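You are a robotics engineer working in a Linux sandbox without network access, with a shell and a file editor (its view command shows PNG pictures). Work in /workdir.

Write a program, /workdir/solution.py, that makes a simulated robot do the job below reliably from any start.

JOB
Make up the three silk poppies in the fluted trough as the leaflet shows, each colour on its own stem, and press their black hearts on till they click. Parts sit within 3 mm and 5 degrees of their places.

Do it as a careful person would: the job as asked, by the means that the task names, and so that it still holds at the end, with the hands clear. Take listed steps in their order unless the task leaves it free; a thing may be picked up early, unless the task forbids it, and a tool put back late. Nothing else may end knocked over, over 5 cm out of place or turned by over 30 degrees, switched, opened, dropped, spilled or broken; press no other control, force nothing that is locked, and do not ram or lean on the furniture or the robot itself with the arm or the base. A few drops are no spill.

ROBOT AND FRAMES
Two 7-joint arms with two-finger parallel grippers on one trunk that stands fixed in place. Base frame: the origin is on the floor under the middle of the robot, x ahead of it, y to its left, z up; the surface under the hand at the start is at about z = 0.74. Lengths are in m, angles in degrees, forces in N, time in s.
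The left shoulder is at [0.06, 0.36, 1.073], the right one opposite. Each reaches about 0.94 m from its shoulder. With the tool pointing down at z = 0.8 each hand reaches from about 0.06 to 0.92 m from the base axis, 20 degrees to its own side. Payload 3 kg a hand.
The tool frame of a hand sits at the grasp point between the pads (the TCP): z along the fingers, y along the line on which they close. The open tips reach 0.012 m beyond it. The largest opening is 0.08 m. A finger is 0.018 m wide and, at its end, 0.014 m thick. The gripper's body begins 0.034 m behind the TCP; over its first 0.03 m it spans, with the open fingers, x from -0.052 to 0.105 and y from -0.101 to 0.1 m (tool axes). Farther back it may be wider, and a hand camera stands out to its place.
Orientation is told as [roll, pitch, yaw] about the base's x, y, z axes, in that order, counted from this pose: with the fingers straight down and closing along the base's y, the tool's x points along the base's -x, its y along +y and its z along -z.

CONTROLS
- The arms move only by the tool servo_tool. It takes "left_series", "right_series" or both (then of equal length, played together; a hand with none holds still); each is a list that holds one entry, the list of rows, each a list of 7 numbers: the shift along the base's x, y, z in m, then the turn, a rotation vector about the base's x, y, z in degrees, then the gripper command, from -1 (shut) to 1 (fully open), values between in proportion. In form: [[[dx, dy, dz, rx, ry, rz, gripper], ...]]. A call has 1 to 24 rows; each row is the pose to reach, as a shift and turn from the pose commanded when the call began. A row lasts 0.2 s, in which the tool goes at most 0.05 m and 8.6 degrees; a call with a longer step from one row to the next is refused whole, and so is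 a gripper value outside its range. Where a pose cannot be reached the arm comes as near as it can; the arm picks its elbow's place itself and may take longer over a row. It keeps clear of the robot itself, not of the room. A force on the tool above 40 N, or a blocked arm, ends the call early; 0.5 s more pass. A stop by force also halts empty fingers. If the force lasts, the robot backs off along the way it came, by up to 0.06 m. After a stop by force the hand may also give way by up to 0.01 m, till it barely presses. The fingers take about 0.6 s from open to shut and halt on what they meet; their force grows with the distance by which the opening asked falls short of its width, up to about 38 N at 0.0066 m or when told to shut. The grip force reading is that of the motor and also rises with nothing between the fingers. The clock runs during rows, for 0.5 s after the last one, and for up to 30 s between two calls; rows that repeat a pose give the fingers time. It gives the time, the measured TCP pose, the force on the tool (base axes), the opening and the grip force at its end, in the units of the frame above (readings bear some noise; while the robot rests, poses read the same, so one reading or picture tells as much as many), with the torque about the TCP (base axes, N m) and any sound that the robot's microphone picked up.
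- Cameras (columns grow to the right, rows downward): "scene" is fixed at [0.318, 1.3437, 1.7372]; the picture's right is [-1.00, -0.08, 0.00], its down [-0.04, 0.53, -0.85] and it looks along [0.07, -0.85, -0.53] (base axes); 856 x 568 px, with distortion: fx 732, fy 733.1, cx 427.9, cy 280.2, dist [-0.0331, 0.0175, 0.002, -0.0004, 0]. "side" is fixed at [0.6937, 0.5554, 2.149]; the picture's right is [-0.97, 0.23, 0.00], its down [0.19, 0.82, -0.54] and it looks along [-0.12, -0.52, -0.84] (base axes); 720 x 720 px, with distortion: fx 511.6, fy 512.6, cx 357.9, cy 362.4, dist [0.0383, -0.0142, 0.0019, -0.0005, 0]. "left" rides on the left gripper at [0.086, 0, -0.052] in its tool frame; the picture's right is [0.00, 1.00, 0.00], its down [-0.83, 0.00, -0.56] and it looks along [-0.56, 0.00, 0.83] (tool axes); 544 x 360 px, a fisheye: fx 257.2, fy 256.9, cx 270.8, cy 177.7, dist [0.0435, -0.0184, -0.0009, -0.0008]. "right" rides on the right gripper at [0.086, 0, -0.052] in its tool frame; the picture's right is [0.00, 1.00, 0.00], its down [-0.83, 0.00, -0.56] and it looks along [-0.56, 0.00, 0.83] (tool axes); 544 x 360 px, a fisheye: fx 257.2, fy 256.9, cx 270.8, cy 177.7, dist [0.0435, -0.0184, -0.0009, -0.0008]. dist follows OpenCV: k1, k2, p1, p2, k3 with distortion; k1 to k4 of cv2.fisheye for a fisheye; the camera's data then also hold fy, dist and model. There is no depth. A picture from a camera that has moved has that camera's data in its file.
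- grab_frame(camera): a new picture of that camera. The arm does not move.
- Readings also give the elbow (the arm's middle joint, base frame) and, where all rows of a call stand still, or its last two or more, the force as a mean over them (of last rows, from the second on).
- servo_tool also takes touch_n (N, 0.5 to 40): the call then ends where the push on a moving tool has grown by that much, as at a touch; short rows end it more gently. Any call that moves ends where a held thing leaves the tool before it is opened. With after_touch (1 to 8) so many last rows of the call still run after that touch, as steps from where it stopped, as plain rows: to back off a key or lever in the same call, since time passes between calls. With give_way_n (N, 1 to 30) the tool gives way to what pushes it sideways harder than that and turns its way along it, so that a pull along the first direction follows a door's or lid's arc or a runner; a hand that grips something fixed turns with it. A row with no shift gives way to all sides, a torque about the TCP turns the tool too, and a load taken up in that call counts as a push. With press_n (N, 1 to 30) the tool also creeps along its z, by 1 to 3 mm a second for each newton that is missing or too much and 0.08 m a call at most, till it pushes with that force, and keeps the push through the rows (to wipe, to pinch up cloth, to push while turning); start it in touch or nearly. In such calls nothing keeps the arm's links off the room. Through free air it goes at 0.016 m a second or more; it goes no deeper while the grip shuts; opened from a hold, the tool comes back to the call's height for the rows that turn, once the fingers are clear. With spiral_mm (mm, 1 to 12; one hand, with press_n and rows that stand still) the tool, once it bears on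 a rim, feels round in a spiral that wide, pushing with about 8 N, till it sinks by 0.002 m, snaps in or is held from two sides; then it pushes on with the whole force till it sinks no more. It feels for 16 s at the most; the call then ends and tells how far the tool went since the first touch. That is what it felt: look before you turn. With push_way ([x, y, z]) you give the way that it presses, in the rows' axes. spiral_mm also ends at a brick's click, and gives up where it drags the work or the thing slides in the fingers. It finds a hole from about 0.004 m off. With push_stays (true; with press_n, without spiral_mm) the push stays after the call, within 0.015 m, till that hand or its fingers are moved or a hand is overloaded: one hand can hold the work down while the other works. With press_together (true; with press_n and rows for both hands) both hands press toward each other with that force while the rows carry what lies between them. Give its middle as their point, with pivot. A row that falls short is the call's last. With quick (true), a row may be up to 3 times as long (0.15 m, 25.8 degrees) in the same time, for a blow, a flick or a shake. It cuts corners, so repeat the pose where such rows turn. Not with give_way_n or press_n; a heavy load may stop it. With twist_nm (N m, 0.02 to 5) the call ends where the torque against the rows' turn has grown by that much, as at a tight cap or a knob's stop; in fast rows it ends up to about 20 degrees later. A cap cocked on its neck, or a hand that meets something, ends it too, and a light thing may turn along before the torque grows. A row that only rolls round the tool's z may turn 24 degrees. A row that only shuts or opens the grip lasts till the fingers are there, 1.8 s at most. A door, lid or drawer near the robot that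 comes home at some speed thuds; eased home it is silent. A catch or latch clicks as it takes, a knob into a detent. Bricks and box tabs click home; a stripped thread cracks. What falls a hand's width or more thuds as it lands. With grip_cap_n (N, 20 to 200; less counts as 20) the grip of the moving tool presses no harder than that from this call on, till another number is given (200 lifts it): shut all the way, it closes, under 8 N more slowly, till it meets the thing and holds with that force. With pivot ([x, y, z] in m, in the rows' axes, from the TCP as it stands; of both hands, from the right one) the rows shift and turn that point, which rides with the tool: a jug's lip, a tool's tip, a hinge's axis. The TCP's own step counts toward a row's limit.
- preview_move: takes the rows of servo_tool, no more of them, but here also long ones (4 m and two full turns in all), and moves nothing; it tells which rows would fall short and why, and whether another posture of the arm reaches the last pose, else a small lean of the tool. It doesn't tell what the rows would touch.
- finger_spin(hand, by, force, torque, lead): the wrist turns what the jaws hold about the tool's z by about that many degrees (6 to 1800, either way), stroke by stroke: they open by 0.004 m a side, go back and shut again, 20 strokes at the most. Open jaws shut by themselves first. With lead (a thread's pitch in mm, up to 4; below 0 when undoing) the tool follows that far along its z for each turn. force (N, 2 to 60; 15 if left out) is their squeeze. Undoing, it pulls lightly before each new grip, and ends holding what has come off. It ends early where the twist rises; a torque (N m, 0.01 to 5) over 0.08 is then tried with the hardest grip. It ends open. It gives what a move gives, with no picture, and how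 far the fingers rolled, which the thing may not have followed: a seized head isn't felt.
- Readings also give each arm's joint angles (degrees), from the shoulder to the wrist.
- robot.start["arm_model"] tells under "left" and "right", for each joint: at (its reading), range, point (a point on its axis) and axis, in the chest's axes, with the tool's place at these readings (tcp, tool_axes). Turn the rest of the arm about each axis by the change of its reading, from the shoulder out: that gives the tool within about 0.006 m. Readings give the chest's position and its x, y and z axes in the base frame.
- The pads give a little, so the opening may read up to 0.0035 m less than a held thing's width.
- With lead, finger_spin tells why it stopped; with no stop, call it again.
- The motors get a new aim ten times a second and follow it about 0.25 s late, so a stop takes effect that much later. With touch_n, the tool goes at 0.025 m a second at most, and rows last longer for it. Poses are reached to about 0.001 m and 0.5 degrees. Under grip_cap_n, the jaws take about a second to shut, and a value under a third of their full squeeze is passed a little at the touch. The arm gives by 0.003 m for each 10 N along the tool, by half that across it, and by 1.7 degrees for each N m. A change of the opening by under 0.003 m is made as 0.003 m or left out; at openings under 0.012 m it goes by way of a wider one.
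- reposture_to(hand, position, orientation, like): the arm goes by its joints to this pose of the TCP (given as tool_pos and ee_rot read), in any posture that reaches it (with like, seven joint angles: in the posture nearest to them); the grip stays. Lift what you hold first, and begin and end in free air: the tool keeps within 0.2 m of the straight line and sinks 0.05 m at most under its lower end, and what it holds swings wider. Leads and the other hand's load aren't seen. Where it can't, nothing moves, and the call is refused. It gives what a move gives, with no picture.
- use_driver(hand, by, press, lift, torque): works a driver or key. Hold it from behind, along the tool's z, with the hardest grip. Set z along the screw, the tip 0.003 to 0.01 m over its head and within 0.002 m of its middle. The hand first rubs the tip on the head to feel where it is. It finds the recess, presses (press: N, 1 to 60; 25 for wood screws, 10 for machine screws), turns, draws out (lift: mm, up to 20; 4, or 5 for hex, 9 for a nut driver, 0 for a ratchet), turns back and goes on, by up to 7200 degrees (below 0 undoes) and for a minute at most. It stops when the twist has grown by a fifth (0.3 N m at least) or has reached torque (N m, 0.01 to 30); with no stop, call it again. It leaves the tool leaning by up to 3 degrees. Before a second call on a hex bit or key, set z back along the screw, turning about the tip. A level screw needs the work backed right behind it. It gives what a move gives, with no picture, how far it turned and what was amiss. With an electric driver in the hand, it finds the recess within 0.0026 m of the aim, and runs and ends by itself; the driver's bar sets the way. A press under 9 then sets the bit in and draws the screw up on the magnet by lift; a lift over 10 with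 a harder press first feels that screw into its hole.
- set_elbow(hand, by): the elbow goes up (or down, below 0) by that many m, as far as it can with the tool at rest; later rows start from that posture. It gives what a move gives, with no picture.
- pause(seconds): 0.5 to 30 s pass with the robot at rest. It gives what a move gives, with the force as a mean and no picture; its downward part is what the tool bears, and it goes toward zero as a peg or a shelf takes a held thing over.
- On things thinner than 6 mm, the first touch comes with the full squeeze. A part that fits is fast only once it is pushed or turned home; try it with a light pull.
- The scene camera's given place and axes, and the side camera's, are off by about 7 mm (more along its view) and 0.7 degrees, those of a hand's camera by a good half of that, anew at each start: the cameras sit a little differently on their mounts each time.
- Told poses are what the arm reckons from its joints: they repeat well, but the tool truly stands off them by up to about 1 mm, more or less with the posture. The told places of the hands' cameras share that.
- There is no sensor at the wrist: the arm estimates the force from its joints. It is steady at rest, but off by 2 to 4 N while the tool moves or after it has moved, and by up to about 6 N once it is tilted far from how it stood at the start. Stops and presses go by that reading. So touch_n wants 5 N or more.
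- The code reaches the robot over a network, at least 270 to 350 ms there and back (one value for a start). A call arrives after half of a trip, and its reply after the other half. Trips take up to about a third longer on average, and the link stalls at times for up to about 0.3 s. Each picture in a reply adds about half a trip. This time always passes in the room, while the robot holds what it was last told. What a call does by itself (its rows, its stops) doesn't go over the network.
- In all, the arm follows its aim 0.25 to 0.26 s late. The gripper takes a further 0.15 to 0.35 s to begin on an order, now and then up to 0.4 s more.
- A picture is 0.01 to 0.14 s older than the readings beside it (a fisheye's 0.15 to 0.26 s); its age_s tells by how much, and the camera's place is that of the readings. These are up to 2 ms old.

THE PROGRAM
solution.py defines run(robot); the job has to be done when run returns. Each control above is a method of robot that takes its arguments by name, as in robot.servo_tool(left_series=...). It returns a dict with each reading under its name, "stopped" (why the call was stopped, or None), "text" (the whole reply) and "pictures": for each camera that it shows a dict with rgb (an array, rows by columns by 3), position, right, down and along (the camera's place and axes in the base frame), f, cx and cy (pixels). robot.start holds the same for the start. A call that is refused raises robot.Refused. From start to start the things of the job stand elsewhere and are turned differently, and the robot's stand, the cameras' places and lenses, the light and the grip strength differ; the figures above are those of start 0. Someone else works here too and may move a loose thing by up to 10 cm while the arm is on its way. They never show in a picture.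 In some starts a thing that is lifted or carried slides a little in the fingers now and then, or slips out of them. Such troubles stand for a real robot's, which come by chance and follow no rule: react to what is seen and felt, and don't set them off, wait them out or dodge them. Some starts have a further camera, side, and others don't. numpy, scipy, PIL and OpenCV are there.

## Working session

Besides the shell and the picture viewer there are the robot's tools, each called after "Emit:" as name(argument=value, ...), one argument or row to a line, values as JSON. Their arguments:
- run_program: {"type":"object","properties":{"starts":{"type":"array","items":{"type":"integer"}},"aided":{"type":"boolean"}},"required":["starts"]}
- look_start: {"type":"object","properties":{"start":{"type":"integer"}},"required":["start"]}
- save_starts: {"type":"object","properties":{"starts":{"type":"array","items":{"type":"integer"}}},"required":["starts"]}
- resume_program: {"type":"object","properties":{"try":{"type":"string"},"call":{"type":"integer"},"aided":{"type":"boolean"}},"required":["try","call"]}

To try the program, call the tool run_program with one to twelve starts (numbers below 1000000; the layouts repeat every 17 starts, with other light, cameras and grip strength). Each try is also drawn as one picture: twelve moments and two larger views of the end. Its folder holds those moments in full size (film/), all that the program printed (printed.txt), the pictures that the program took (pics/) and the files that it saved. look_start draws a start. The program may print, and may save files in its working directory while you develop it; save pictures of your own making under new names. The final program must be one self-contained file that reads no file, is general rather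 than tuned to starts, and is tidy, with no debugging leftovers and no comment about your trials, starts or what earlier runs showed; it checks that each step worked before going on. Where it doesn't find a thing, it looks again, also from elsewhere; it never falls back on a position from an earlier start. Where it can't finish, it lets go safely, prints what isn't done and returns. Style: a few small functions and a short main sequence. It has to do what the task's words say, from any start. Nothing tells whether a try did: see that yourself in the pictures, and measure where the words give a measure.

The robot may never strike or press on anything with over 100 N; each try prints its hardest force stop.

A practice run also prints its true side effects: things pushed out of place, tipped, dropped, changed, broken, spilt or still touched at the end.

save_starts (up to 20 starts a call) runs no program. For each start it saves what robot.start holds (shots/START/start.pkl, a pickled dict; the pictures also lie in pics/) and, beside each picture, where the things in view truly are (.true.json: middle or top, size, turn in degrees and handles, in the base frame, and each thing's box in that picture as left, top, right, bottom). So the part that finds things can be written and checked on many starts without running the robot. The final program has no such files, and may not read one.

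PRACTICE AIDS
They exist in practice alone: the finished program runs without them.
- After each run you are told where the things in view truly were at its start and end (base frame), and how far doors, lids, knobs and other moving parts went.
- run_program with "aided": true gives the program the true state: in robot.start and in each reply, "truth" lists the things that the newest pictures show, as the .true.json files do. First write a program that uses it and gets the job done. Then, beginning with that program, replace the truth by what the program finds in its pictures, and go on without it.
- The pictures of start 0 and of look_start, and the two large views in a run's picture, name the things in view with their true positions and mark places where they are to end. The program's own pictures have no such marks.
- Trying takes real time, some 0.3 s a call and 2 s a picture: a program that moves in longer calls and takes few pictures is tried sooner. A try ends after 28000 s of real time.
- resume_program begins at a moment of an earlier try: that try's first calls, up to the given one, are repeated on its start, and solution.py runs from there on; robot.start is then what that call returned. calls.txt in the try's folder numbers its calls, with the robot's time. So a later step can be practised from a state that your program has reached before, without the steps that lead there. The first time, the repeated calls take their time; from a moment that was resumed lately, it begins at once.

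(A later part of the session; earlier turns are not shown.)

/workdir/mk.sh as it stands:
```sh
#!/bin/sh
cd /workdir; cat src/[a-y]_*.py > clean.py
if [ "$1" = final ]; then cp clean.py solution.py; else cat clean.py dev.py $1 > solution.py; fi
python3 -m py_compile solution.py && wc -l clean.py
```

```bash
cd /workdir && ./mk.sh final; cat runs/061_*/low.txt | sort -k2,3 -k6,6
```

```text
1696 clean.py
rand blue  left  x0.75 y-0.14 rad+13 out0.09 n9/8 | hi +149 n-0.3 el1.25 q2 42 q5 -153 q6 42 | el +149 n-0.3 el1.25 q2 42 q5 -153 q6 42 | in +148 n-0.3 el1.18 q2 56 q5 -154 q6 38
rand blue  left  x0.72 y-0.14 rad+15 out0.12 n11/6 | hi +162 n-0.2 el1.26 q2 40 q5 -149 q6 42 | el +162 n-0.2 el1.26 q2 40 q5 -149 q6 42 | in +164 n-0.2 el1.20 q2 52 q5 -150 q6 39
rand blue  left  x0.78 y-0.14 rad+22 out0.24 n8/5 | hi +144 n-0.4 el1.21 q2 51 q5 -129 q6 35 | el +139 n-0.4 el1.22 q2 50 q5 -130 q6 37 | in +135 n-0.4 el1.15 q2 63 q5 -130 q6 33
rand blue  left  x0.74 y-0.12 rad+26 out0.30 n11/6 | hi +136 n-0.4 el1.25 q2 44 q5 -127 q6 44 | el +136 n-0.4 el1.25 q2 44 q5 -127 q6 44 | in +139 n-0.4 el1.19 q2 56 q5 -129 q6 40
best blue  left  x0.80 y-0.12 rad+27 out0.32 n4/3 | hi +123 n-0.5 el1.12 q2 72 q5 -87 q6 16 | el +108 n-0.6 el1.18 q2 57 q5 -117 q6 38 | in +86 n-0.7 el1.07 q2 76 q5 -112 q6 33
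best blue  left  x0.75 y-0.14 rad+33 out0.42 n5/3 | hi +108 n-0.6 el1.19 q2 55 q5 -104 q6 40 | el +105 n-0.6 el1.20 q2 54 q5 -108 q6 43 | in +94 n-0.7 el1.11 q2 69 q5 -105 q6 39
best blue  left  x0.81 y-0.12 rad+35 out0.43 n6/3 | hi +99 n-0.6 el1.19 q2 54 q5 -108 q6 46 | el +100 n-0.6 el1.19 q2 54 q5 -108 q6 45 | in +93 n-0.7 el1.12 q2 68 q5 -108 q6 42
best blue  left  x0.72 y-0.13 rad+36 out0.45 n9/5 | hi +106 n-0.6 el1.22 q2 49 q5 -111 q6 51 | el +106 n-0.6 el1.22 q2 49 q5 -111 q6 51 | in +102 n-0.6 el1.15 q2 62 q5 -112 q6 47
rand blue  left  x0.76 y-0.12 rad+37 out0.45 n11/7 | hi +107 n-0.6 el1.22 q2 49 q5 -111 q6 50 | el +107 n-0.6 el1.22 q2 49 q5 -111 q6 50 | in +104 n-0.6 el1.15 q2 61 q5 -112 q6 46
rand blue  left  x0.69 y-0.12 rad+40 out0.50 n8/10 | hi +115 n-0.5 el1.26 q2 41 q5 -110 q6 57 | el +115 n-0.5 el1.26 q2 41 q5 -110 q6 57 | in +118 n-0.5 el1.20 q2 52 q5 -112 q6 53
rand blue  left  x0.72 y-0.13 rad+49 out0.60 n11/6 | hi +93 n-0.7 el1.21 q2 51 q5 -96 q6 60 | el +93 n-0.7 el1.21 q2 51 q5 -96 q6 60 | in +79 n-0.8 el1.12 q2 68 q5 -94 q6 57
rand blue  left  x0.74 y-0.13 rad+55 out0.66 n9/8 | hi +80 n-0.8 el1.18 q2 57 q5 -90 q6 66 | el +80 n-0.8 el1.18 q2 57 q5 -90 q6 66 | in +90 n-0.7 el1.15 q2 62 q5 -93 q6 61
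rand blue  right x0.75 y-0.12 rad+15 out0.05 n5/2 | hi +161 n-0.2 el1.32 q2 27 q5 -160 q6 54 | el +161 n-0.2 el1.32 q2 27 q5 -160 q6 54 | in +160 n-0.2 el1.26 q2 41 q5 -162 q6 52
rand blue  right x0.83 y-0.13 rad+16 out0.08 n0/1 | hi +156 n-0.3 el1.28 q2 36 q5 -156 q6 47 | el +156 n-0.3 el1.28 q2 36 q5 -156 q6 47 | in +155 n-0.3 el1.21 q2 50 q5 -156 q6 43
rand blue  right x0.77 y-0.13 rad+31 out0.33 n8/6 | hi +143 n-0.4 el1.30 q2 32 q5 -130 q6 55 | el +143 n-0.4 el1.30 q2 32 q5 -130 q6 55 | in +148 n-0.3 el1.25 q2 44 q5 -133 q6 52
best blue  right x0.75 y-0.13 rad+35 out0.41 n11/6 | hi +139 n-0.4 el1.31 q2 30 q5 -122 q6 60 | el +139 n-0.4 el1.31 q2 30 q5 -122 q6 60 | in +142 n-0.4 el1.25 q2 42 q5 -124 q6 57
best blue  right x0.75 y-0.14 rad+40 out0.48 n10/7 | hi +132 n-0.4 el1.30 q2 31 q5 -115 q6 62 | el +132 n-0.4 el1.30 q2 31 q5 -114 q6 62 | in +136 n-0.4 el1.25 q2 42 q5 -117 q6 59
best blue  right x0.78 y-0.13 rad+42 out0.52 n9/8 | hi +127 n-0.5 el1.27 q2 38 q5 -106 q6 55 | el +122 n-0.5 el1.28 q2 36 q5 -110 q6 61 | in +124 n-0.5 el1.23 q2 47 q5 -112 q6 58
best blue  right x0.72 y-0.13 rad+52 out0.63 n8/10 | hi +120 n-0.5 el1.29 q2 33 q5 -100 q6 73 | el +120 n-0.5 el1.29 q2 33 q5 -100 q6 73 | in +124 n-0.5 el1.25 q2 43 q5 -104 q6 70
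best blue  right x0.72 y-0.13 rad+52 out0.63 n8/10 | hi +121 n-0.5 el1.29 q2 34 q5 -98 q6 69 | el +121 n-0.5 el1.29 q2 34 q5 -98 q6 69 | in +126 n-0.5 el1.25 q2 43 q5 -101 q6 66
best blue  right x0.75 y-0.12 rad+55 out0.64 n7/10 | hi +113 n-0.6 el1.27 q2 38 q5 -95 q6 68 | el +113 n-0.6 el1.27 q2 38 q5 -95 q6 68 | in +119 n-0.5 el1.23 q2 47 q5 -99 q6 64
best blue  right x0.75 y-0.13 rad+55 out0.66 n7/10 | hi +111 n-0.6 el1.27 q2 39 q5 -93 q6 70 | el +111 n-0.6 el1.27 q2 39 q5 -93 q6 70 | in +113 n-0.6 el1.22 q2 49 q5 -96 q6 66
rand blue  right x0.75 y-0.12 rad+58 out0.69 n7/11 | hi +107 n-0.6 el1.26 q2 41 q5 -89 q6 70 | el +107 n-0.6 el1.26 q2 41 q5 -89 q6 70 | in +110 n-0.6 el1.21 q2 50 q5 -91 q6 66
best blue  right x0.68 y-0.11 rad+59 out0.68 n7/11 | hi +120 n-0.5 el1.30 q2 32 q5 -93 q6 75 | el +121 n-0.5 el1.30 q2 32 q5 -93 q6 75 | in +127 n-0.5 el1.26 q2 41 q5 -98 q6 71
rand cream left  x0.74 y-0.04 rad+16 out0.12 n8/7 | hi +174 n-0.2 el1.29 q2 34 q5 -150 q6 45 | el +174 n-0.2 el1.29 q2 34 q5 -150 q6 45 | in +167 n-0.3 el1.22 q2 49 q5 -147 q6 42
rand cream left  x0.76 y-0.05 rad+24 out0.26 n9/8 | hi +150 n-0.4 el1.27 q2 38 q5 -135 q6 47 | el +150 n-0.4 el1.27 q2 38 q5 -135 q6 47 | in +151 n-0.4 el1.21 q2 50 q5 -137 q6 44
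rand cream left  x0.73 y-0.05 rad+27 out0.29 n8/5 | hi +142 n-0.4 el1.28 q2 36 q5 -134 q6 52 | el +142 n-0.4 el1.28 q2 36 q5 -134 q6 52 | in +135 n-0.5 el1.21 q2 51 q5 -132 q6 48
rand cream left  x0.74 y-0.04 rad+29 out0.34 n10/8 | hi +146 n-0.4 el1.28 q2 37 q5 -126 q6 50 | el +146 n-0.4 el1.28 q2 36 q5 -126 q6 50 | in +150 n-0.4 el1.22 q2 48 q5 -129 q6 47
best cream left  x0.76 y-0.05 rad+32 out0.39 n11/6 | hi +129 n-0.5 el1.26 q2 40 q5 -122 q6 53 | el +129 n-0.5 el1.26 q2 40 q5 -122 q6 53 | in +132 n-0.5 el1.21 q2 52 q5 -124 q6 49
best cream left  x0.79 y-0.05 rad+34 out0.42 n5/1 | hi +117 n-0.6 el1.22 q2 49 q5 -112 q6 46 | el +117 n-0.6 el1.22 q2 49 q5 -112 q6 46 | in +111 n-0.6 el1.14 q2 63 q5 -111 q6 43
best cream left  x0.76 y-0.05 rad+35 out0.43 n11/4 | hi +137 n-0.5 el1.25 q2 44 q5 -110 q6 44 | el +134 n-0.5 el1.26 q2 42 q5 -112 q6 48 | in +138 n-0.5 el1.20 q2 53 q5 -114 q6 45
rand cream left  x0.78 y-0.04 rad+38 out0.46 n6/8 | hi +125 n-0.6 el1.24 q2 44 q5 -110 q6 50 | el +124 n-0.6 el1.24 q2 44 q5 -110 q6 50 | in +122 n-0.6 el1.18 q2 57 q5 -110 q6 46
rand cream left  x0.80 y-0.04 rad+40 out0.49 n8/4 | hi +118 n-0.6 el1.22 q2 50 q5 -98 q6 45 | el +116 n-0.6 el1.22 q2 49 q5 -102 q6 48 | in +100 n-0.7 el1.13 q2 66 q5 -97 q6 45
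best cream left  x0.72 y-0.04 rad+42 out0.53 n11/3 | hi +123 n-0.6 el1.27 q2 38 q5 -108 q6 61 | el +123 n-0.6 el1.27 q2 38 q5 -108 q6 61 | in +130 n-0.5 el1.22 q2 48 q5 -112 q6 57
best cream left  x0.71 y-0.04 rad+43 out0.54 n10/3 | hi +127 n-0.5 el1.26 q2 42 q5 -98 q6 51 | el +126 n-0.5 el1.26 q2 41 q5 -100 q6 54 | in +134 n-0.5 el1.22 q2 50 q5 -103 q6 50
rand cream left  x0.75 y-0.04 rad+53 out0.64 n8/4 | hi +104 n-0.7 el1.22 q2 49 q5 -87 q6 58 | el +104 n-0.7 el1.23 q2 47 q5 -93 q6 63 | in +100 n-0.7 el1.16 q2 61 q5 -92 q6 60
rand cream left  x0.73 y-0.04 rad+59 out0.70 n8/0 | hi +102 n-0.7 el1.22 q2 48 q5 -87 q6 69 | el +102 n-0.7 el1.22 q2 48 q5 -87 q6 69 | in +94 n-0.7 el1.15 q2 62 q5 -86 q6 66
best cream left  x0.73 y-0.04 rad+64 out0.74 n8/3 | hi +93 n-0.7 el1.20 q2 53 q5 -79 q6 74 | el +93 n-0.7 el1.20 q2 53 q5 -79 q6 74 | in +95 n-0.7 el1.15 q2 62 q5 -80 q6 70
best cream left  x0.72 y-0.05 rad+77 out0.81 n8/1 | hi +79 n-0.8 el1.14 q2 64 q5 -68 q6 87 | el +78 n-0.8 el1.14 q2 64 q5 -68 q6 87 | in +81 n-0.8 el1.10 q2 71 q5 -69 q6 82
rand cream right x0.77 y-0.05 rad+14 out0.07 n8/3 | hi +166 n-0.3 el1.30 q2 32 q5 -157 q6 49 | el +167 n-0.3 el1.30 q2 31 q5 -157 q6 49 | in +171 n-0.2 el1.24 q2 44 q5 -161 q6 46
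best cream right x0.79 y-0.04 rad+31 out0.36 n11/6 | hi +146 n-0.4 el1.28 q2 35 q5 -125 q6 51 | el +146 n-0.4 el1.28 q2 35 q5 -125 q6 51 | in +147 n-0.4 el1.22 q2 48 q5 -125 q6 48
rand cream right x0.71 y-0.05 rad+31 out0.35 n8/6 | hi +149 n-0.4 el1.31 q2 28 q5 -129 q6 59 | el +149 n-0.4 el1.31 q2 28 q5 -129 q6 59 | in +159 n-0.3 el1.27 q2 38 q5 -135 q6 56
rand cream right x0.78 y-0.05 rad+31 out0.35 n11/6 | hi +142 n-0.4 el1.29 q2 34 q5 -128 q6 54 | el +141 n-0.4 el1.29 q2 34 q5 -128 q6 54 | in +143 n-0.4 el1.23 q2 46 q5 -130 q6 52
best cream right x0.72 y-0.04 rad+40 out0.48 n10/8 | hi +139 n-0.5 el1.31 q2 30 q5 -116 q6 63 | el +139 n-0.5 el1.31 q2 30 q5 -116 q6 63 | in +141 n-0.4 el1.25 q2 42 q5 -118 q6 60
rand cream right x0.77 y-0.05 rad+60 out0.71 n7/10 | hi +101 n-0.7 el1.23 q2 47 q5 -85 q6 71 | el +101 n-0.7 el1.23 q2 47 q5 -85 q6 71 | in +103 n-0.7 el1.18 q2 57 q5 -86 q6 67
rand red   left  x0.73 y0.05 rad+15 out0.13 n11/7 | hi +147 n-0.3 el1.31 q2 30 q5 -152 q6 55 | el +147 n-0.3 el1.31 q2 30 q5 -152 q6 55 | in +151 n-0.2 el1.26 q2 41 q5 -155 q6 54
rand red   left  x0.83 y0.04 rad+22 out0.22 n4/8 | hi +158 n-0.2 el1.23 q2 47 q5 -134 q6 36 | el +135 n-0.3 el1.25 q2 43 q5 -138 q6 44 | in +133 n-0.3 el1.18 q2 56 q5 -139 q6 41
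best red   left  x0.74 y0.04 rad+34 out0.43 n9/6 | hi +115 n-0.5 el1.27 q2 39 q5 -119 q6 57 | el +115 n-0.5 el1.27 q2 39 q5 -119 q6 57 | in +118 n-0.5 el1.21 q2 50 q5 -122 q6 53
rand red   left  x0.77 y0.04 rad+53 out0.64 n9/6 | hi +89 n-0.6 el1.22 q2 48 q5 -91 q6 62 | el +89 n-0.6 el1.22 q2 48 q5 -91 q6 62 | in +80 n-0.7 el1.14 q2 63 q5 -90 q6 59
rand red   right x0.80 y0.04 rad+23 out0.22 n8/10 | hi +144 n-0.3 el1.24 q2 44 q5 -136 q6 41 | el +135 n-0.3 el1.25 q2 43 q5 -137 q6 44 | in +130 n-0.4 el1.18 q2 57 q5 -136 q6 40
best red   right x0.76 y0.03 rad+38 out0.45 n12/6 | hi +112 n-0.5 el1.26 q2 41 q5 -117 q6 56 | el +112 n-0.5 el1.26 q2 41 q5 -116 q6 56 | in +111 n-0.5 el1.20 q2 53 q5 -117 q6 53
rand red   right x0.74 y0.03 rad+38 out0.47 n5/12 | hi +117 n-0.5 el1.26 q2 42 q5 -111 q6 52 | el +112 n-0.5 el1.26 q2 40 q5 -115 q6 58 | in +112 n-0.5 el1.20 q2 52 q5 -117 q6 54
best red   right x0.71 y0.05 rad+39 out0.44 n8/8 | hi +125 n-0.4 el1.27 q2 38 q5 -115 q6 53 | el +119 n-0.4 el1.28 q2 36 q5 -119 q6 59 | in +122 n-0.4 el1.22 q2 48 q5 -122 q6 55
rand red   right x0.76 y0.04 rad+42 out0.48 n8/7 | hi +106 n-0.5 el1.25 q2 43 q5 -113 q6 57 | el +105 n-0.5 el1.25 q2 43 q5 -113 q6 57 | in +105 n-0.5 el1.19 q2 55 q5 -115 q6 53
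rand red   right x0.75 y0.04 rad+43 out0.52 n6/12 | hi +103 n-0.6 el1.25 q2 42 q5 -111 q6 61 | el +102 n-0.6 el1.25 q2 42 q5 -111 q6 61 | in +100 n-0.6 el1.19 q2 55 q5 -112 q6 58
rand red   right x0.76 y0.04 rad+49 out0.60 n9/9 | hi +94 n-0.6 el1.23 q2 48 q5 -94 q6 58 | el +92 n-0.6 el1.23 q2 46 q5 -101 q6 65 | in +92 n-0.6 el1.17 q2 57 q5 -102 q6 61
best red   right x0.78 y0.04 rad+51 out0.60 n4/9 | hi +90 n-0.6 el1.22 q2 50 q5 -94 q6 58 | el +89 n-0.6 el1.22 q2 50 q5 -94 q6 58 | in +89 n-0.6 el1.16 q2 60 q5 -95 q6 55
rand red   right x0.77 y0.05 rad+51 out0.61 n10/8 | hi +89 n-0.6 el1.22 q2 48 q5 -95 q6 62 | el +90 n-0.6 el1.22 q2 48 q5 -95 q6 62 | in +87 n-0.7 el1.16 q2 60 q5 -95 q6 59
best red   right x0.70 y0.05 rad+55 out0.66 n10/9 | hi +95 n-0.6 el1.25 q2 43 q5 -95 q6 71 | el +95 n-0.6 el1.25 q2 43 q5 -95 q6 71 | in +97 n-0.6 el1.20 q2 53 q5 -97 q6 67
best red   right x0.74 y0.04 rad+57 out0.66 n3/9 | hi +91 n-0.6 el1.23 q2 47 q5 -89 q6 64 | el +91 n-0.6 el1.23 q2 47 q5 -89 q6 64 | in +94 n-0.6 el1.18 q2 57 q5 -90 q6 59
best red   right x0.76 y0.03 rad+57 out0.67 n9/10 | hi +84 n-0.7 el1.21 q2 50 q5 -89 q6 67 | el +83 n-0.7 el1.21 q2 51 q5 -89 q6 67 | in +82 n-0.7 el1.15 q2 62 q5 -89 q6 64
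best red   right x0.73 y0.04 rad+59 out0.69 n9/10 | hi +86 n-0.7 el1.22 q2 48 q5 -89 q6 71 | el +86 n-0.7 el1.22 q2 48 q5 -89 q6 71 | in +86 n-0.7 el1.17 q2 58 q5 -90 q6 67
best red   right x0.80 y0.04 rad+59 out0.70 n6/11 | hi +66 n-0.8 el1.16 q2 61 q5 -76 q6 64 | el +68 n-0.8 el1.17 q2 59 q5 -86 q6 70 | in +62 n-0.8 el1.10 q2 72 q5 -86 q6 67
best red   right x0.77 y0.04 rad+65 out0.74 n5/11 | hi +63 n-0.8 el1.16 q2 61 q5 -77 q6 74 | el +64 n-0.8 el1.16 q2 61 q5 -77 q6 74 | in +62 n-0.8 el1.10 q2 71 q5 -77 q6 70
best red   right x0.77 y0.05 rad+66 out0.75 n7/11 | hi +67 n-0.8 el1.16 q2 60 q5 -75 q6 74 | el +67 n-0.8 el1.16 q2 60 q5 -75 q6 74 | in +63 n-0.8 el1.10 q2 70 q5 -75 q6 70
best red   right x0.73 y0.05 rad+68 out0.76 n7/12 | hi +77 n-0.7 el1.19 q2 54 q5 -82 q6 80 | el +77 n-0.7 el1.19 q2 54 q5 -82 q6 80 | in +77 n-0.7 el1.14 q2 63 q5 -84 q6 76
```

```bash
cd /workdir && ls src && cat mk.sh && cat sub.py && cat src/h_work.py
```

```text
a_geometry.py
b_shapes.py
c_camera.py
d_survey.py
e_arm.py
f_bench.py
g_plan.py
h_work.py
j_job.py
#!/bin/sh
cd /workdir; cat src/[a-y]_*.py > clean.py
if [ "$1" = final ]; then cp clean.py solution.py; else cat clean.py dev.py $1 > solution.py; fi
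python3 -m py_compile solution.py && wc -l clean.py
def sub(p,a,b):
    p=p if '.' in p else __import__('glob').glob('/workdir/src/%s_*.py'%p)[0]
    s=open(p).read(); assert s.count(a)==1,(p,s.count(a),a); open(p,'w').write(s.replace(a,b,1))


# ---------------------------------------------------------------- taking and placing

PECKS = sorted(((1.2 * ahead + 0.6 * (across % 2), 1.04 * across) for ahead in range(-4, 5) for across in range(-2, 3)),
               key=lambda offset: np.hypot(offset[0], 1.8 * offset[1]))  # ahead and across, in mm
SLIDES = sorted((np.array([x, y, 0]) / 100 for x in range(-12, 5, 2) for y in range(-14, 15, 2) if x or y),
                key=np.linalg.norm)


def look_at(bench, arm, site, tool):
    """Three views of a site: from high above, and from either side of the way down to it."""
    views = []
    for lookout in site.lookouts(arm, tool):
        travel(bench, arm, lookout, None if arm.held else site.opening(tool))
        views.append(arm.look())
    return views


def best_fit(views, thing, pose, spread):
    """Petals are nearly alike, so each of the five is tried in front."""
    turns = spins(pose, 360, 72) if thing.shape.spin == 72 else [pose]
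    return max((fit(views, thing, turn, spread) for turn in turns), key=lambda result: result[1])


def locate(views, thing, height=3, least=0.4):
    """Finds a thing again near where it was, in close views, to a fraction of a mm."""
    lean = 2 if "stem" in thing.kind else 0
    yaws = range(-10, 11, 1 if thing.kind == "foam" else 10) if thing.shape.spin else [0]
    turns = [thing.pose @ frame(yaw=yaw) for yaw in yaws]
    pose, _ = search(views, thing, turns, grid(13, 1.3))
    pose, _ = search(views, thing, [pose], grid(4, 1, height))
    pose, share = best_fit(views, thing, pose, (3, 3, height, lean, lean, 6 * bool(thing.shape.spin)))
    if share < least:
        raise Trouble(f"the {thing} is not where it was")
    return pose


def best_turn(views, thing, pose, shifts):
    """The pads may turn a thing all the way to its nearest firm grip."""
    yaws = np.arange(-70, 71, 5) if thing.kind == "leaves" else np.arange(-18, 19, 2)
    return search(views, thing, [pose @ frame(yaw=yaw) for yaw in yaws], shifts)[0]


def after_slide(views, thing, pose, swing):
    """The best fit if the thing has slid down or turned between the pads, and swung by up to this angle."""
    is_stem, spin, middle = "stem" in thing.kind, bool(thing.shape.spin), place(pose, UP * thing.shape.hold)
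    spread = ((0.03, 0.3, 2, 1, 0.3 + swing, 0) if is_stem else (0.03, 0.3, 3, 0.3, 0.2, 4) if thing.shape.spin == 72
              else (0.6, 0.3, 3, 0.5, 1.5 + swing / 12, 4 * spin))
    drops = np.outer(np.arange(-0.036 if is_stem else -0.016, 0.0021, 0.001), UP)
    swung = [turned(pose, (0, angle, 0), middle) for angle in set(np.linspace(-swing, swing, 21))]
    pose, _ = search(views, thing, swung, drops)
    pose = best_turn(views, thing, pose, drops / 5) if spin else pose
    return fit(views, thing, fit(views, thing, pose, spread)[0], spread)


def swung_to_foot(view, stem, pose):
    """The stem's pose, swung about the grip till its foot is where it is seen."""
    foot, hold = Thing("foot", "green"), stem.shape.hold
    seen, _ = search([view], foot, [pose], np.outer(np.arange(-0.012, 0.012, 0.0005), (1, 0, 0)))
    seen, _ = fit([view], foot, seen, (2, 0.3, 0, 0, 0, 0), (3, 2, 1.5))
    return turned(pose, np.degrees(np.cross((seen - pose)[:3, 3], UP) / hold), place(pose, UP * hold))


def feel_grip(arm, views, just_gripped=False):
    """Measures how the held thing sits in the fingers; a bolder guess has to fit clearly better. Petals, held by
    their wide rim, slide but don't swing. Spreads count from the hand: ahead, across and up."""
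    thing, level = arm.held, tool_frame((0, 0, 0), 0, tilt_of(views[-1].tool))
    views = [view.seen_from(view.tool @ np.linalg.inv(level)) for view in views if abs(view.gap - views[-1].gap) < 0.0004]
    before, is_stem, spin = level @ arm.grip, "stem" in thing.kind, bool(thing.shape.spin)
    if just_gripped:
        spread = (0.3, 1, 0.3, 2, 1, 0) if is_stem else (0.15, 1, 0.7, 0.3, 0.3, 8 * spin)
        pose, share = fit(views, thing, before, spread)
        guesses = [fit(views, thing, best_turn(views, thing, before, grid(0, 1)), spread)] if spin else []
    else:
        spread = (0.03, 0.3, 0.3, 1, 3, 0) if is_stem else (0.03, 0.3, 0.7, 0.3, 0.2, 2 * spin)
        pose, share = fit(views, thing, before, spread)
        swings = [0, 7] if is_stem else [0] if thing.shape.spin == 72 else [0, 30]
        guesses = [after_slide(views, thing, before, swing) for swing in swings]
    for other, better in guesses:
        if 1 - better < 0.77 * (1 - share):
            pose, share = other, better
    arm.grip = np.linalg.inv(level) @ (swung_to_foot(views[0], thing, pose) if is_stem and not just_gripped else pose)
    return share


def close_on(arm, site, tool, force):
    """Goes down to a thing from over it and grips it."""
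    arm.arrive(shifted(tool, UP * site.hover), gap=site.opening(tool))
    arm.arrive(shifted(tool, UP * 0.006), tool, step=0.012)
    arm.squeeze(site.thing, force)


def open_and_rise(arm, rise, by=0.014):
    arm.go(gap=arm.read("finger_gap") + by)
    arm.arrive(shifted(arm.pose, UP * rise), step=0.015)


def slide(bench, shift):
    """Slides the trough over the table. It drags behind and turns a little, so it is looked at before and after."""
    def look_over(tool):
        travel(bench, arm, shifted(tool @ back, UP * 0.07), OPEN)
        return locate([arm.look()], Thing("foam", "green", bench.trough.pose), 0.3, 0.25)

    room, arm, tool = choose_trough_grip(bench, shift)
    if room < ENOUGH:
        raise Trouble("there is no room to slide the trough")
    back, start = frame((0, 0, -0.06)), bench.trough.pose
    before = look_over(tool)
    tool = before @ np.linalg.inv(start) @ tool
    arm.arrive(tool @ back, tool, step=0.012)
    arm.squeeze(bench.trough, 200)
    arm.go(shifted(tool, shift + 0.005 * unit(shift)), shifted(tool, shift), step=0.005)
    bench.move_trough(shifted(start, shift))
    arm.go(gap=OPEN)
    arm.go(arm.pose @ back, step=0.012)
    bench.move_trough(look_over(shifted(tool, shift)) @ np.linalg.inv(before) @ start)


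def make_room(bench, choose, score):
    """Where there is little room, slides the trough aside if that makes for more, and no farther than it takes."""
    here, best = bench.trough.pose, (max(score + 2, ENOUGH), None)
    for shift in SLIDES if score < TIGHT else []:
        if best[0] < 10 and choose_trough_grip(bench, shift)[0] > ENOUGH:
            bench.move_trough(shifted(here, shift))
            best = best_of([best, (choose()[0], shift)])
            bench.move_trough(here)
    if best[1] is not None:
        bench.home = here if bench.home is None else bench.home
        slide(bench, best[1])
        raise Trouble("the trough was in the way and has been slid aside")


def grasp(bench, choose):
    """Looks closely at the thing that `choose` picks out and grips it; returns the arm, the site and the pose seen."""
    for _ in range(3):
        score, site, arm, tool = choose()
        make_room(bench, choose, score)
        thing = site.thing
        if score < ENOUGH:
            raise Trouble(f"there is no room to take the {thing} to its place")
        views = [view.without(*bench.masks(thing)) if thing.upset else view for view in look_at(bench, arm, site, tool)]
        least = 0.25 if thing.upset or bench.doubts(thing) else 0.4
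        with bench.seeking(thing):
            seen = locate(views, thing, least=least)
        floors = STEM_FLOORS if thing.is_stem(lying=False) else [seen[2, 3] if "stem" in thing.kind else TABLE]
        thing.pose = shifted(seen, UP * min(np.subtract(floors, seen[2, 3]), key=abs))
        heading = heading_of(tool) + wrap(yaw_of(seen) - yaw_of(site.pose), 36) * (thing.shape.spin == 360)
        site = Site(bench, thing, thing.pose, along=site.along)
        tool = site.tool(heading, tilt_of(tool))
        if site.room(arm, tool) > 1:
            close_on(arm, site, tool, 20 if SHAPES[thing.kind].spin else 200)
            arm.held, arm.doubt = thing, False
            return arm, site, seen
    raise Trouble(f"the {thing} lies closer to something than it seemed")


def pick(bench, things, found):
    """Takes up the handiest of these things."""
    lying = things[0].is_stem(lying=True)
    arm, site, seen = grasp(bench, lambda: choose_fetch(bench, things[0]) if lying else choose_grip(bench, things, found))
    view = arm.look()
    arm.grip = np.linalg.inv(view.tool) @ seen
    arm.grip[1, 3] -= place(arm.grip, (site.along, 0, arm.held.shape.hold))[1]
    if not lying:
        feel_grip(arm, [view], just_gripped=True)
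    arm.sag = (view.tool @ arm.grip - site.pose)[2, 3]
    arm.arrive(shifted(arm.pose, UP * site.hover), step=0.015)


def examine(bench, thing):
    """Looks from close by how a part lies that may have fallen over; after a look in vain, less fussily."""
    _, site, arm, tool = choose_view(bench, thing)
    seed, least = np.append(site.pose[:2, 3], thing.pose[2, 3]), max(0.8 - 0.15 * bench.doubts(thing), 0.45)
    with bench.seeking(thing):
        views = [view.without(*bench.masks(thing)) for view in look_at(bench, arm, site, tool)]
        score, pose, shape = best_of((score + share, pose, model.shape) for model in attitudes(thing)
                                     for score, share, pose in [lay_over(views, model, seed)])
        if score < least:
            raise Trouble(f"the {thing} is not where it seemed to be")
    thing.pose, thing.shape, thing.upset = pose, shape, bool(shape.fall)


def pick_fallen(bench, thing):
    """Takes up a part that has fallen over, so that it can be put down more upright."""
    arm, site, _ = grasp(bench, lambda: choose_righting(bench, thing))
    arm.grip, arm.sag, arm.doubt = righted_grip(thing, arm.pose), 0, "stem" not in thing.kind
    thing.shape = thing.shape.righted
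    arm.arrive(shifted(arm.pose, UP * site.hover), step=0.01)


def mouth(bench, site, views):
    """The point at which the held thing's foot has to enter: a hole's middle, or the top of a stem."""
    kind, flower = site.thing.kind, site.flower
    if "stem" in kind:
        target = Thing("eyelet", "white", frame(bench.hole(flower.along)))
    else:
        in_red = flower.colour == "red" and kind in ("cup", "heart")
        target = Thing(f"tip for {kind}", "not red" if in_red else "deep green", frame(flower.top()))
    return np.append(locate(views, target, 0.3 if "stem" in kind else 3, 0.18)[:2, 3], target.pose[2, 3])


def aim(bench, arm, site, pose, depth):
    """Brings the held thing just over its place; returns the tool's pose at which it is about to enter."""
    tool, foot_views = pose @ np.linalg.inv(arm.grip), []
    if "stem" in arm.held.kind:  # its foot shows only against the table, not against the foam
        travel(bench, arm, arm.within(shifted(tool, bench.trough.pose[:3, :3] @ (0, -0.085, site.hover))))
        foot_views.append(arm.look())
        feel_grip(arm, foot_views)
        tool = pose @ np.linalg.inv(arm.grip)
    views = look_at(bench, arm, site, tool)
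    for closer in (True, False):
        share = feel_grip(arm, foot_views + views)
        entry = mouth(bench, site, [without_held(view, arm) for view in views]) + UP * arm.sag
        tool = frame(entry, yaw_of(pose)) @ np.linalg.inv(arm.grip)
        if share < 0.2 or arm.clearance(shifted(tool, -UP * depth), site.opening(tool), site.points) < 0.001:
            arm.doubt = True
            raise Trouble(f"the {arm.held} sits too badly in the fingers")
        if closer:
            arm.arrive(shifted(tool, UP * (site.hover - depth)), shifted(tool, UP * 0.008), step=0.02)
            views.append(arm.look())
    return tool


def peck(arm, tool, depth, offsets):
    """Dips the held thing into its place, trying round about where it meets a rim; tells whether it went in.
    Leaves also have to get past the shoulder under the stem's tip."""
    enough = depth - 0.0013 if arm.held.kind == "leaves" else depth / 2
    for ahead, across in offsets:
        start = shifted(tool, frame(yaw=heading_of(tool))[:3, :3] @ (ahead, across, 0) / 1000)
        arm.arrive(shifted(start, UP * 0.004))
        arm.go(shifted(start, -UP * 0.0045), step=0.004)
        lag = arm.lag()
        if lag < 0.0022 and depth > 0.005:
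            arm.go(shifted(start, -UP * depth), step=0.005, touch_n=9)
        if lag < 0.0022 and start[2, 3] - arm.read("tool_pos")[2] > enough:
            return True
        arm.go(shifted(start, UP * (0.004 if lag < 0.007 else 0.016)))
        if lag > 0.007:
            break
    return False


def thread(bench, arm, site, pose):
    """Puts the held part on its stem, or the held stem in its hole. A stem swings in the fingers when it meets
    a rim, so it is measured anew after each dip; leaves have the least play, so their dips lie closer together."""
    is_stem = "stem" in arm.held.kind
    depth = HOLE_DEPTH - 0.001 if is_stem else CARRY[arm.held.kind]
    rounds = ([0.62 * np.array(PECKS[:count]) for count in (9, 25)] if arm.held.kind == "leaves"
              else [PECKS[:3], PECKS[:9], PECKS[:19]])
    for offsets in [[offset] for offset in PECKS[:9]] if is_stem else rounds:
        if peck(arm, aim(bench, arm, site, pose, depth), depth, offsets):
            return
    arm.doubt = True
    raise Trouble(f"the {arm.held} does not go in")


def set_down(bench, arm, site, pose):
    """Stands the held part on the table."""
    travel(bench, arm, shifted(pose @ np.linalg.inv(arm.grip), UP * site.hover))
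    if not arm.held.upset:
        feel_grip(arm, [arm.look()])
    tool = shifted(pose @ np.linalg.inv(arm.grip), UP * (arm.sag + 0.0005))
    arm.go(shifted(tool, UP * 0.015), tool, step=0.005, touch_n=9)


def put(bench, arm, found):
    """Leaves what the arm holds at the best of these places; returns that site.
    A part that slips out right over its place may well have landed there."""
    thing, (site, pose) = arm.held, choose_drop(arm, found)
    try:
        (thread if site.flower else set_down)(bench, arm, site, pose)
        if thing.kind == "heart":  # fingertips that bear on the cup's rim as they open can hook it
            arm.go(shifted(arm.pose, UP * (arm.lag() + 0.0005)))
    except Trouble:
        if arm.grips(thing) or np.linalg.norm((arm.pose @ arm.grip - pose)[:2, 3]) > 0.01:
            raise
        thing.upset = True
    thing.pose, arm.held = shifted(arm.pose @ arm.grip, -UP * arm.sag), None
    open_and_rise(arm, site.hover, 0.007 if thing.kind == "heart" else 0.014)
    return site


# ---------------------------------------------------------------- checking and finishing

LEAN, ASKEW = 0.0025, {"leaves": 2, "ring": 3, "cup": 3.5}  # what is let pass


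def look_from_front(bench, point, rise=0.1):
    """Two views of a point of a poppy, steep enough to show it against the table rather than the leaflet."""
    arm = min(bench.arms, key=lambda arm: np.linalg.norm(arm.pose[:3, 3] - point) + (arm.sign * point[1] < -0.1))
    heading, views = yaw_of(bench.trough.pose) + 90, []
    for aside in (0.055 * arm.sign, -0.055 * arm.sign):
        travel(bench, arm, arm.within(tool_frame(place(frame(point, heading), (-0.09, aside, rise)), heading, 15)), OPEN)
        views.append(arm.look())
    return views


def seat_views(bench, flower, part, kind):
    """Looks from one height after another whether the part is in this kind's seat; if so, yields how it is turned."""
    seat = frame((*part.pose[:2, 3], flower.seat(kind)), yaw_of(part.pose))
    model, proud = (Thing("crown", "yellow"), 0.003) if part.kind == "heart" else (part, 0)
    for rise in (0.055, 0.03, 0.1) if part.kind == "cup" else (0.1, 0.06, 0.14):
        views = look_from_front(bench, place(seat, UP * part.shape.hold), rise)
        turns = spins(shifted(seat, UP * proud), model.shape.spin, 6)
        pose, _ = search(views, model, turns, grid(4, 1.3, 8 if proud else 4))
        pose, share = best_fit(views, model, pose, (2, 2, 3, 1, 1, 5 * bool(model.shape.spin)))
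        if share > 0.35 and abs(pose[2, 3] - seat[2, 3] - proud) < 0.005 + proud:
            part.pose = frame(seat[:3, 3], yaw_of(pose))
            yield yaw_of(pose)


def sits(bench, flower, part, kind):
    return next(seat_views(bench, flower, part, kind), None) is not None


def find_turn(bench, flower, part):
    """By how much a part has to be turned to stand as the leaflet shows. A cup hardly shows against its ring,
    so one that seems askew is looked at again."""
    turns = []
    for yaw in seat_views(bench, flower, part, part.kind):
        turns.append(wrap(bench.leaflet_yaw(part) - yaw, part.shape.spin))
        if part.kind != "cup" or abs(np.median(turns)) <= ASKEW["cup"]:
            break
    if not turns:
        raise Trouble(f"the {part} is not to be seen in its place")
    return np.median(turns)


def site_on(bench, flower, part):
    """A part of a poppy is gripped a little higher than on the table, to keep the fingertips off the one below."""
    return Site(bench, part, shifted(part.pose, UP * 0.003), skip=flower.parts, flower=flower)


def turn_part(bench, site, angle):
    """Grips a part of a poppy and turns it a little; returns the arm."""
    arm, tool = site.handiest(bench.arms, upright=0.2, turn=angle)
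    end = turned(tool, UP * angle, site.pose[:3, 3])
    if min(site.room(arm, tool), site.room(arm, end)) < 1:
        raise Trouble(f"there is no room to grip the {site.thing}")
    travel(bench, arm, shifted(tool, UP * site.hover), site.opening(tool))
    close_on(arm, site, tool, 20)
    arm.go(end)
    return arm


def lift_off(bench, flower, part):
    """Takes a part off its stem again, to be gripped anew on the table."""
    arm = turn_part(bench, Site(bench, part, part.pose, skip=flower.parts, flower=flower), 0)
    arm.held, arm.grip, arm.sag, arm.doubt = part, np.linalg.inv(arm.pose) @ part.pose, 0, True
    arm.arrive(shifted(arm.pose, UP * HOVER), step=0.01)


def press_heart(bench, flower, lean):
    """Bears on the heart with the edge of the shut fingertips, draws the poppy back by its lean, and presses on,
    a few newtons at a time, till the heart clicks."""
    heart = flower.parts[-1]
    site = site_on(bench, flower, heart)
    arm, tool = site.handiest(bench.arms)
    heart.pose[:2, 3] = locate(look_at(bench, arm, site, tool), Thing("crown", "yellow", heart.pose), least=0.25)[:2, 3]
    _, tool = site.handiest([arm], upright=0.5)
    edge = (np.interp(tilt_of(tool), (0, 10), (0, 0.007)), 0, 0.012)
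    tool[:3, 3] = place(heart.pose, UP * heart.shape.height) - tool[:3, :3] @ edge
    travel(bench, arm, shifted(tool, UP * 0.04))
    arm.arrive(shifted(tool, UP * 0.035), gap=0, grip_cap_n=200)
    arm.arrive(shifted(tool, UP * 0.012), step=0.01)
    rest, snaps = arm.read("ft_force")[2], arm.snaps
    for depth in np.arange(-0.003, 0.025, 0.002):
        arm.go(shifted(tool, -UP * depth), step=0.004)
        bears = arm.lag() > 0.0015
        if bears and lean.any():
            tool, lean = shifted(tool, -lean), 0 * lean
            arm.go(shifted(tool, -UP * depth), step=0.002)
        flower.clicked |= arm.snaps > snaps
        if (flower.clicked and not lean.any()) or arm.read("ft_force")[2] - rest > 30:
            break
    arm.go(shifted(tool, UP * 0.006), step=0.003)
    arm.go(shifted(tool, UP * 0.04), step=0.01)
    flower.clicked |= arm.snaps > snaps


def find_lean(bench, flower):
    """How far the poppy's heart stands from over its hole. Both are looked at alike, so the camera's errors cancel."""
    heart, hole = flower.parts[-1], bench.hole(flower.along)
    foot = locate(look_from_front(bench, hole), Thing("eyelet", "white", frame(hole)), least=0.25)[:3, 3]
    crown = Thing("crown", "yellow", heart.pose)
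    lean = (locate(look_from_front(bench, place(heart.pose, UP * 0.021)), crown, least=0.25)[:3, 3] - foot) * [1, 1, 0]
    for part in flower.parts:
        part.pose[:2, 3] = (foot + lean * (part.pose[2, 3] - foot[2]) / (heart.pose[2, 3] - foot[2]))[:2]
    return lean


def blade_sweep(leaves, turn, farther, ahead):
    """The poses in which a corner of the shut fingertips, pointing `ahead`, pushes a blade round by this angle."""
    last, way, poses = ahead + wrap(yaw_of(leaves.pose) + turn + 90 - ahead, 180), np.sign(turn), []
    for push in last + way * np.linspace(-abs(turn) - 18, farther, 3 + int(abs(turn)) // 10):
        tool = tool_frame(place(frame(leaves.pose[:3, 3], push), (-0.0064, -0.019 * way, 0.012)), ahead + 180, LAID_LOW)
        poses.append(tool @ frame((0, 0.014 * np.clip((push - ahead) / 5, -1, 1), -0.012)))
    back = frame(yaw=ahead)[:3, :3] @ (-0.05, 0, 0)
    return [shifted(poses[0], back), *poses, shifted(poses[-1], back)]


def push_leaves(bench, flower, turn, farther):
    """Under the petals there is no room to grip the leaves, so they are turned from the front, with the hand laid low."""
    leaves, ahead = flower.parts[1], yaw_of(bench.trough.pose) + 90
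    points = bench.points(leaves)

    def room(arm, heading):
        sweep = blade_sweep(leaves, turn, farther, heading)
        return min(min(arm.clearance(pose, 0, points), arm.slack(pose) / 2, arm.outward(pose) / 35) for pose in sweep)

    arm, heading = max(itertools.product(bench.arms, ahead + np.arange(-30, 31, 5)), key=lambda choice: room(*choice))
    if room(arm, heading) < 0.001:
        raise Trouble("there is no room to turn the leaves")
    sweep = blade_sweep(leaves, turn, farther, heading)
    front = tool_frame(place(frame(leaves.pose[:3, 3], heading), (-0.15, 0, 0.08)), heading + 180, -20)
    travel(bench, arm, front, 0)
    arm.arrive(sweep[0], sweep[1], step=0.012)
    arm.arrive(*sweep[2:-1], step=0.002)
    arm.arrive(sweep[-1], front, step=0.012)
```

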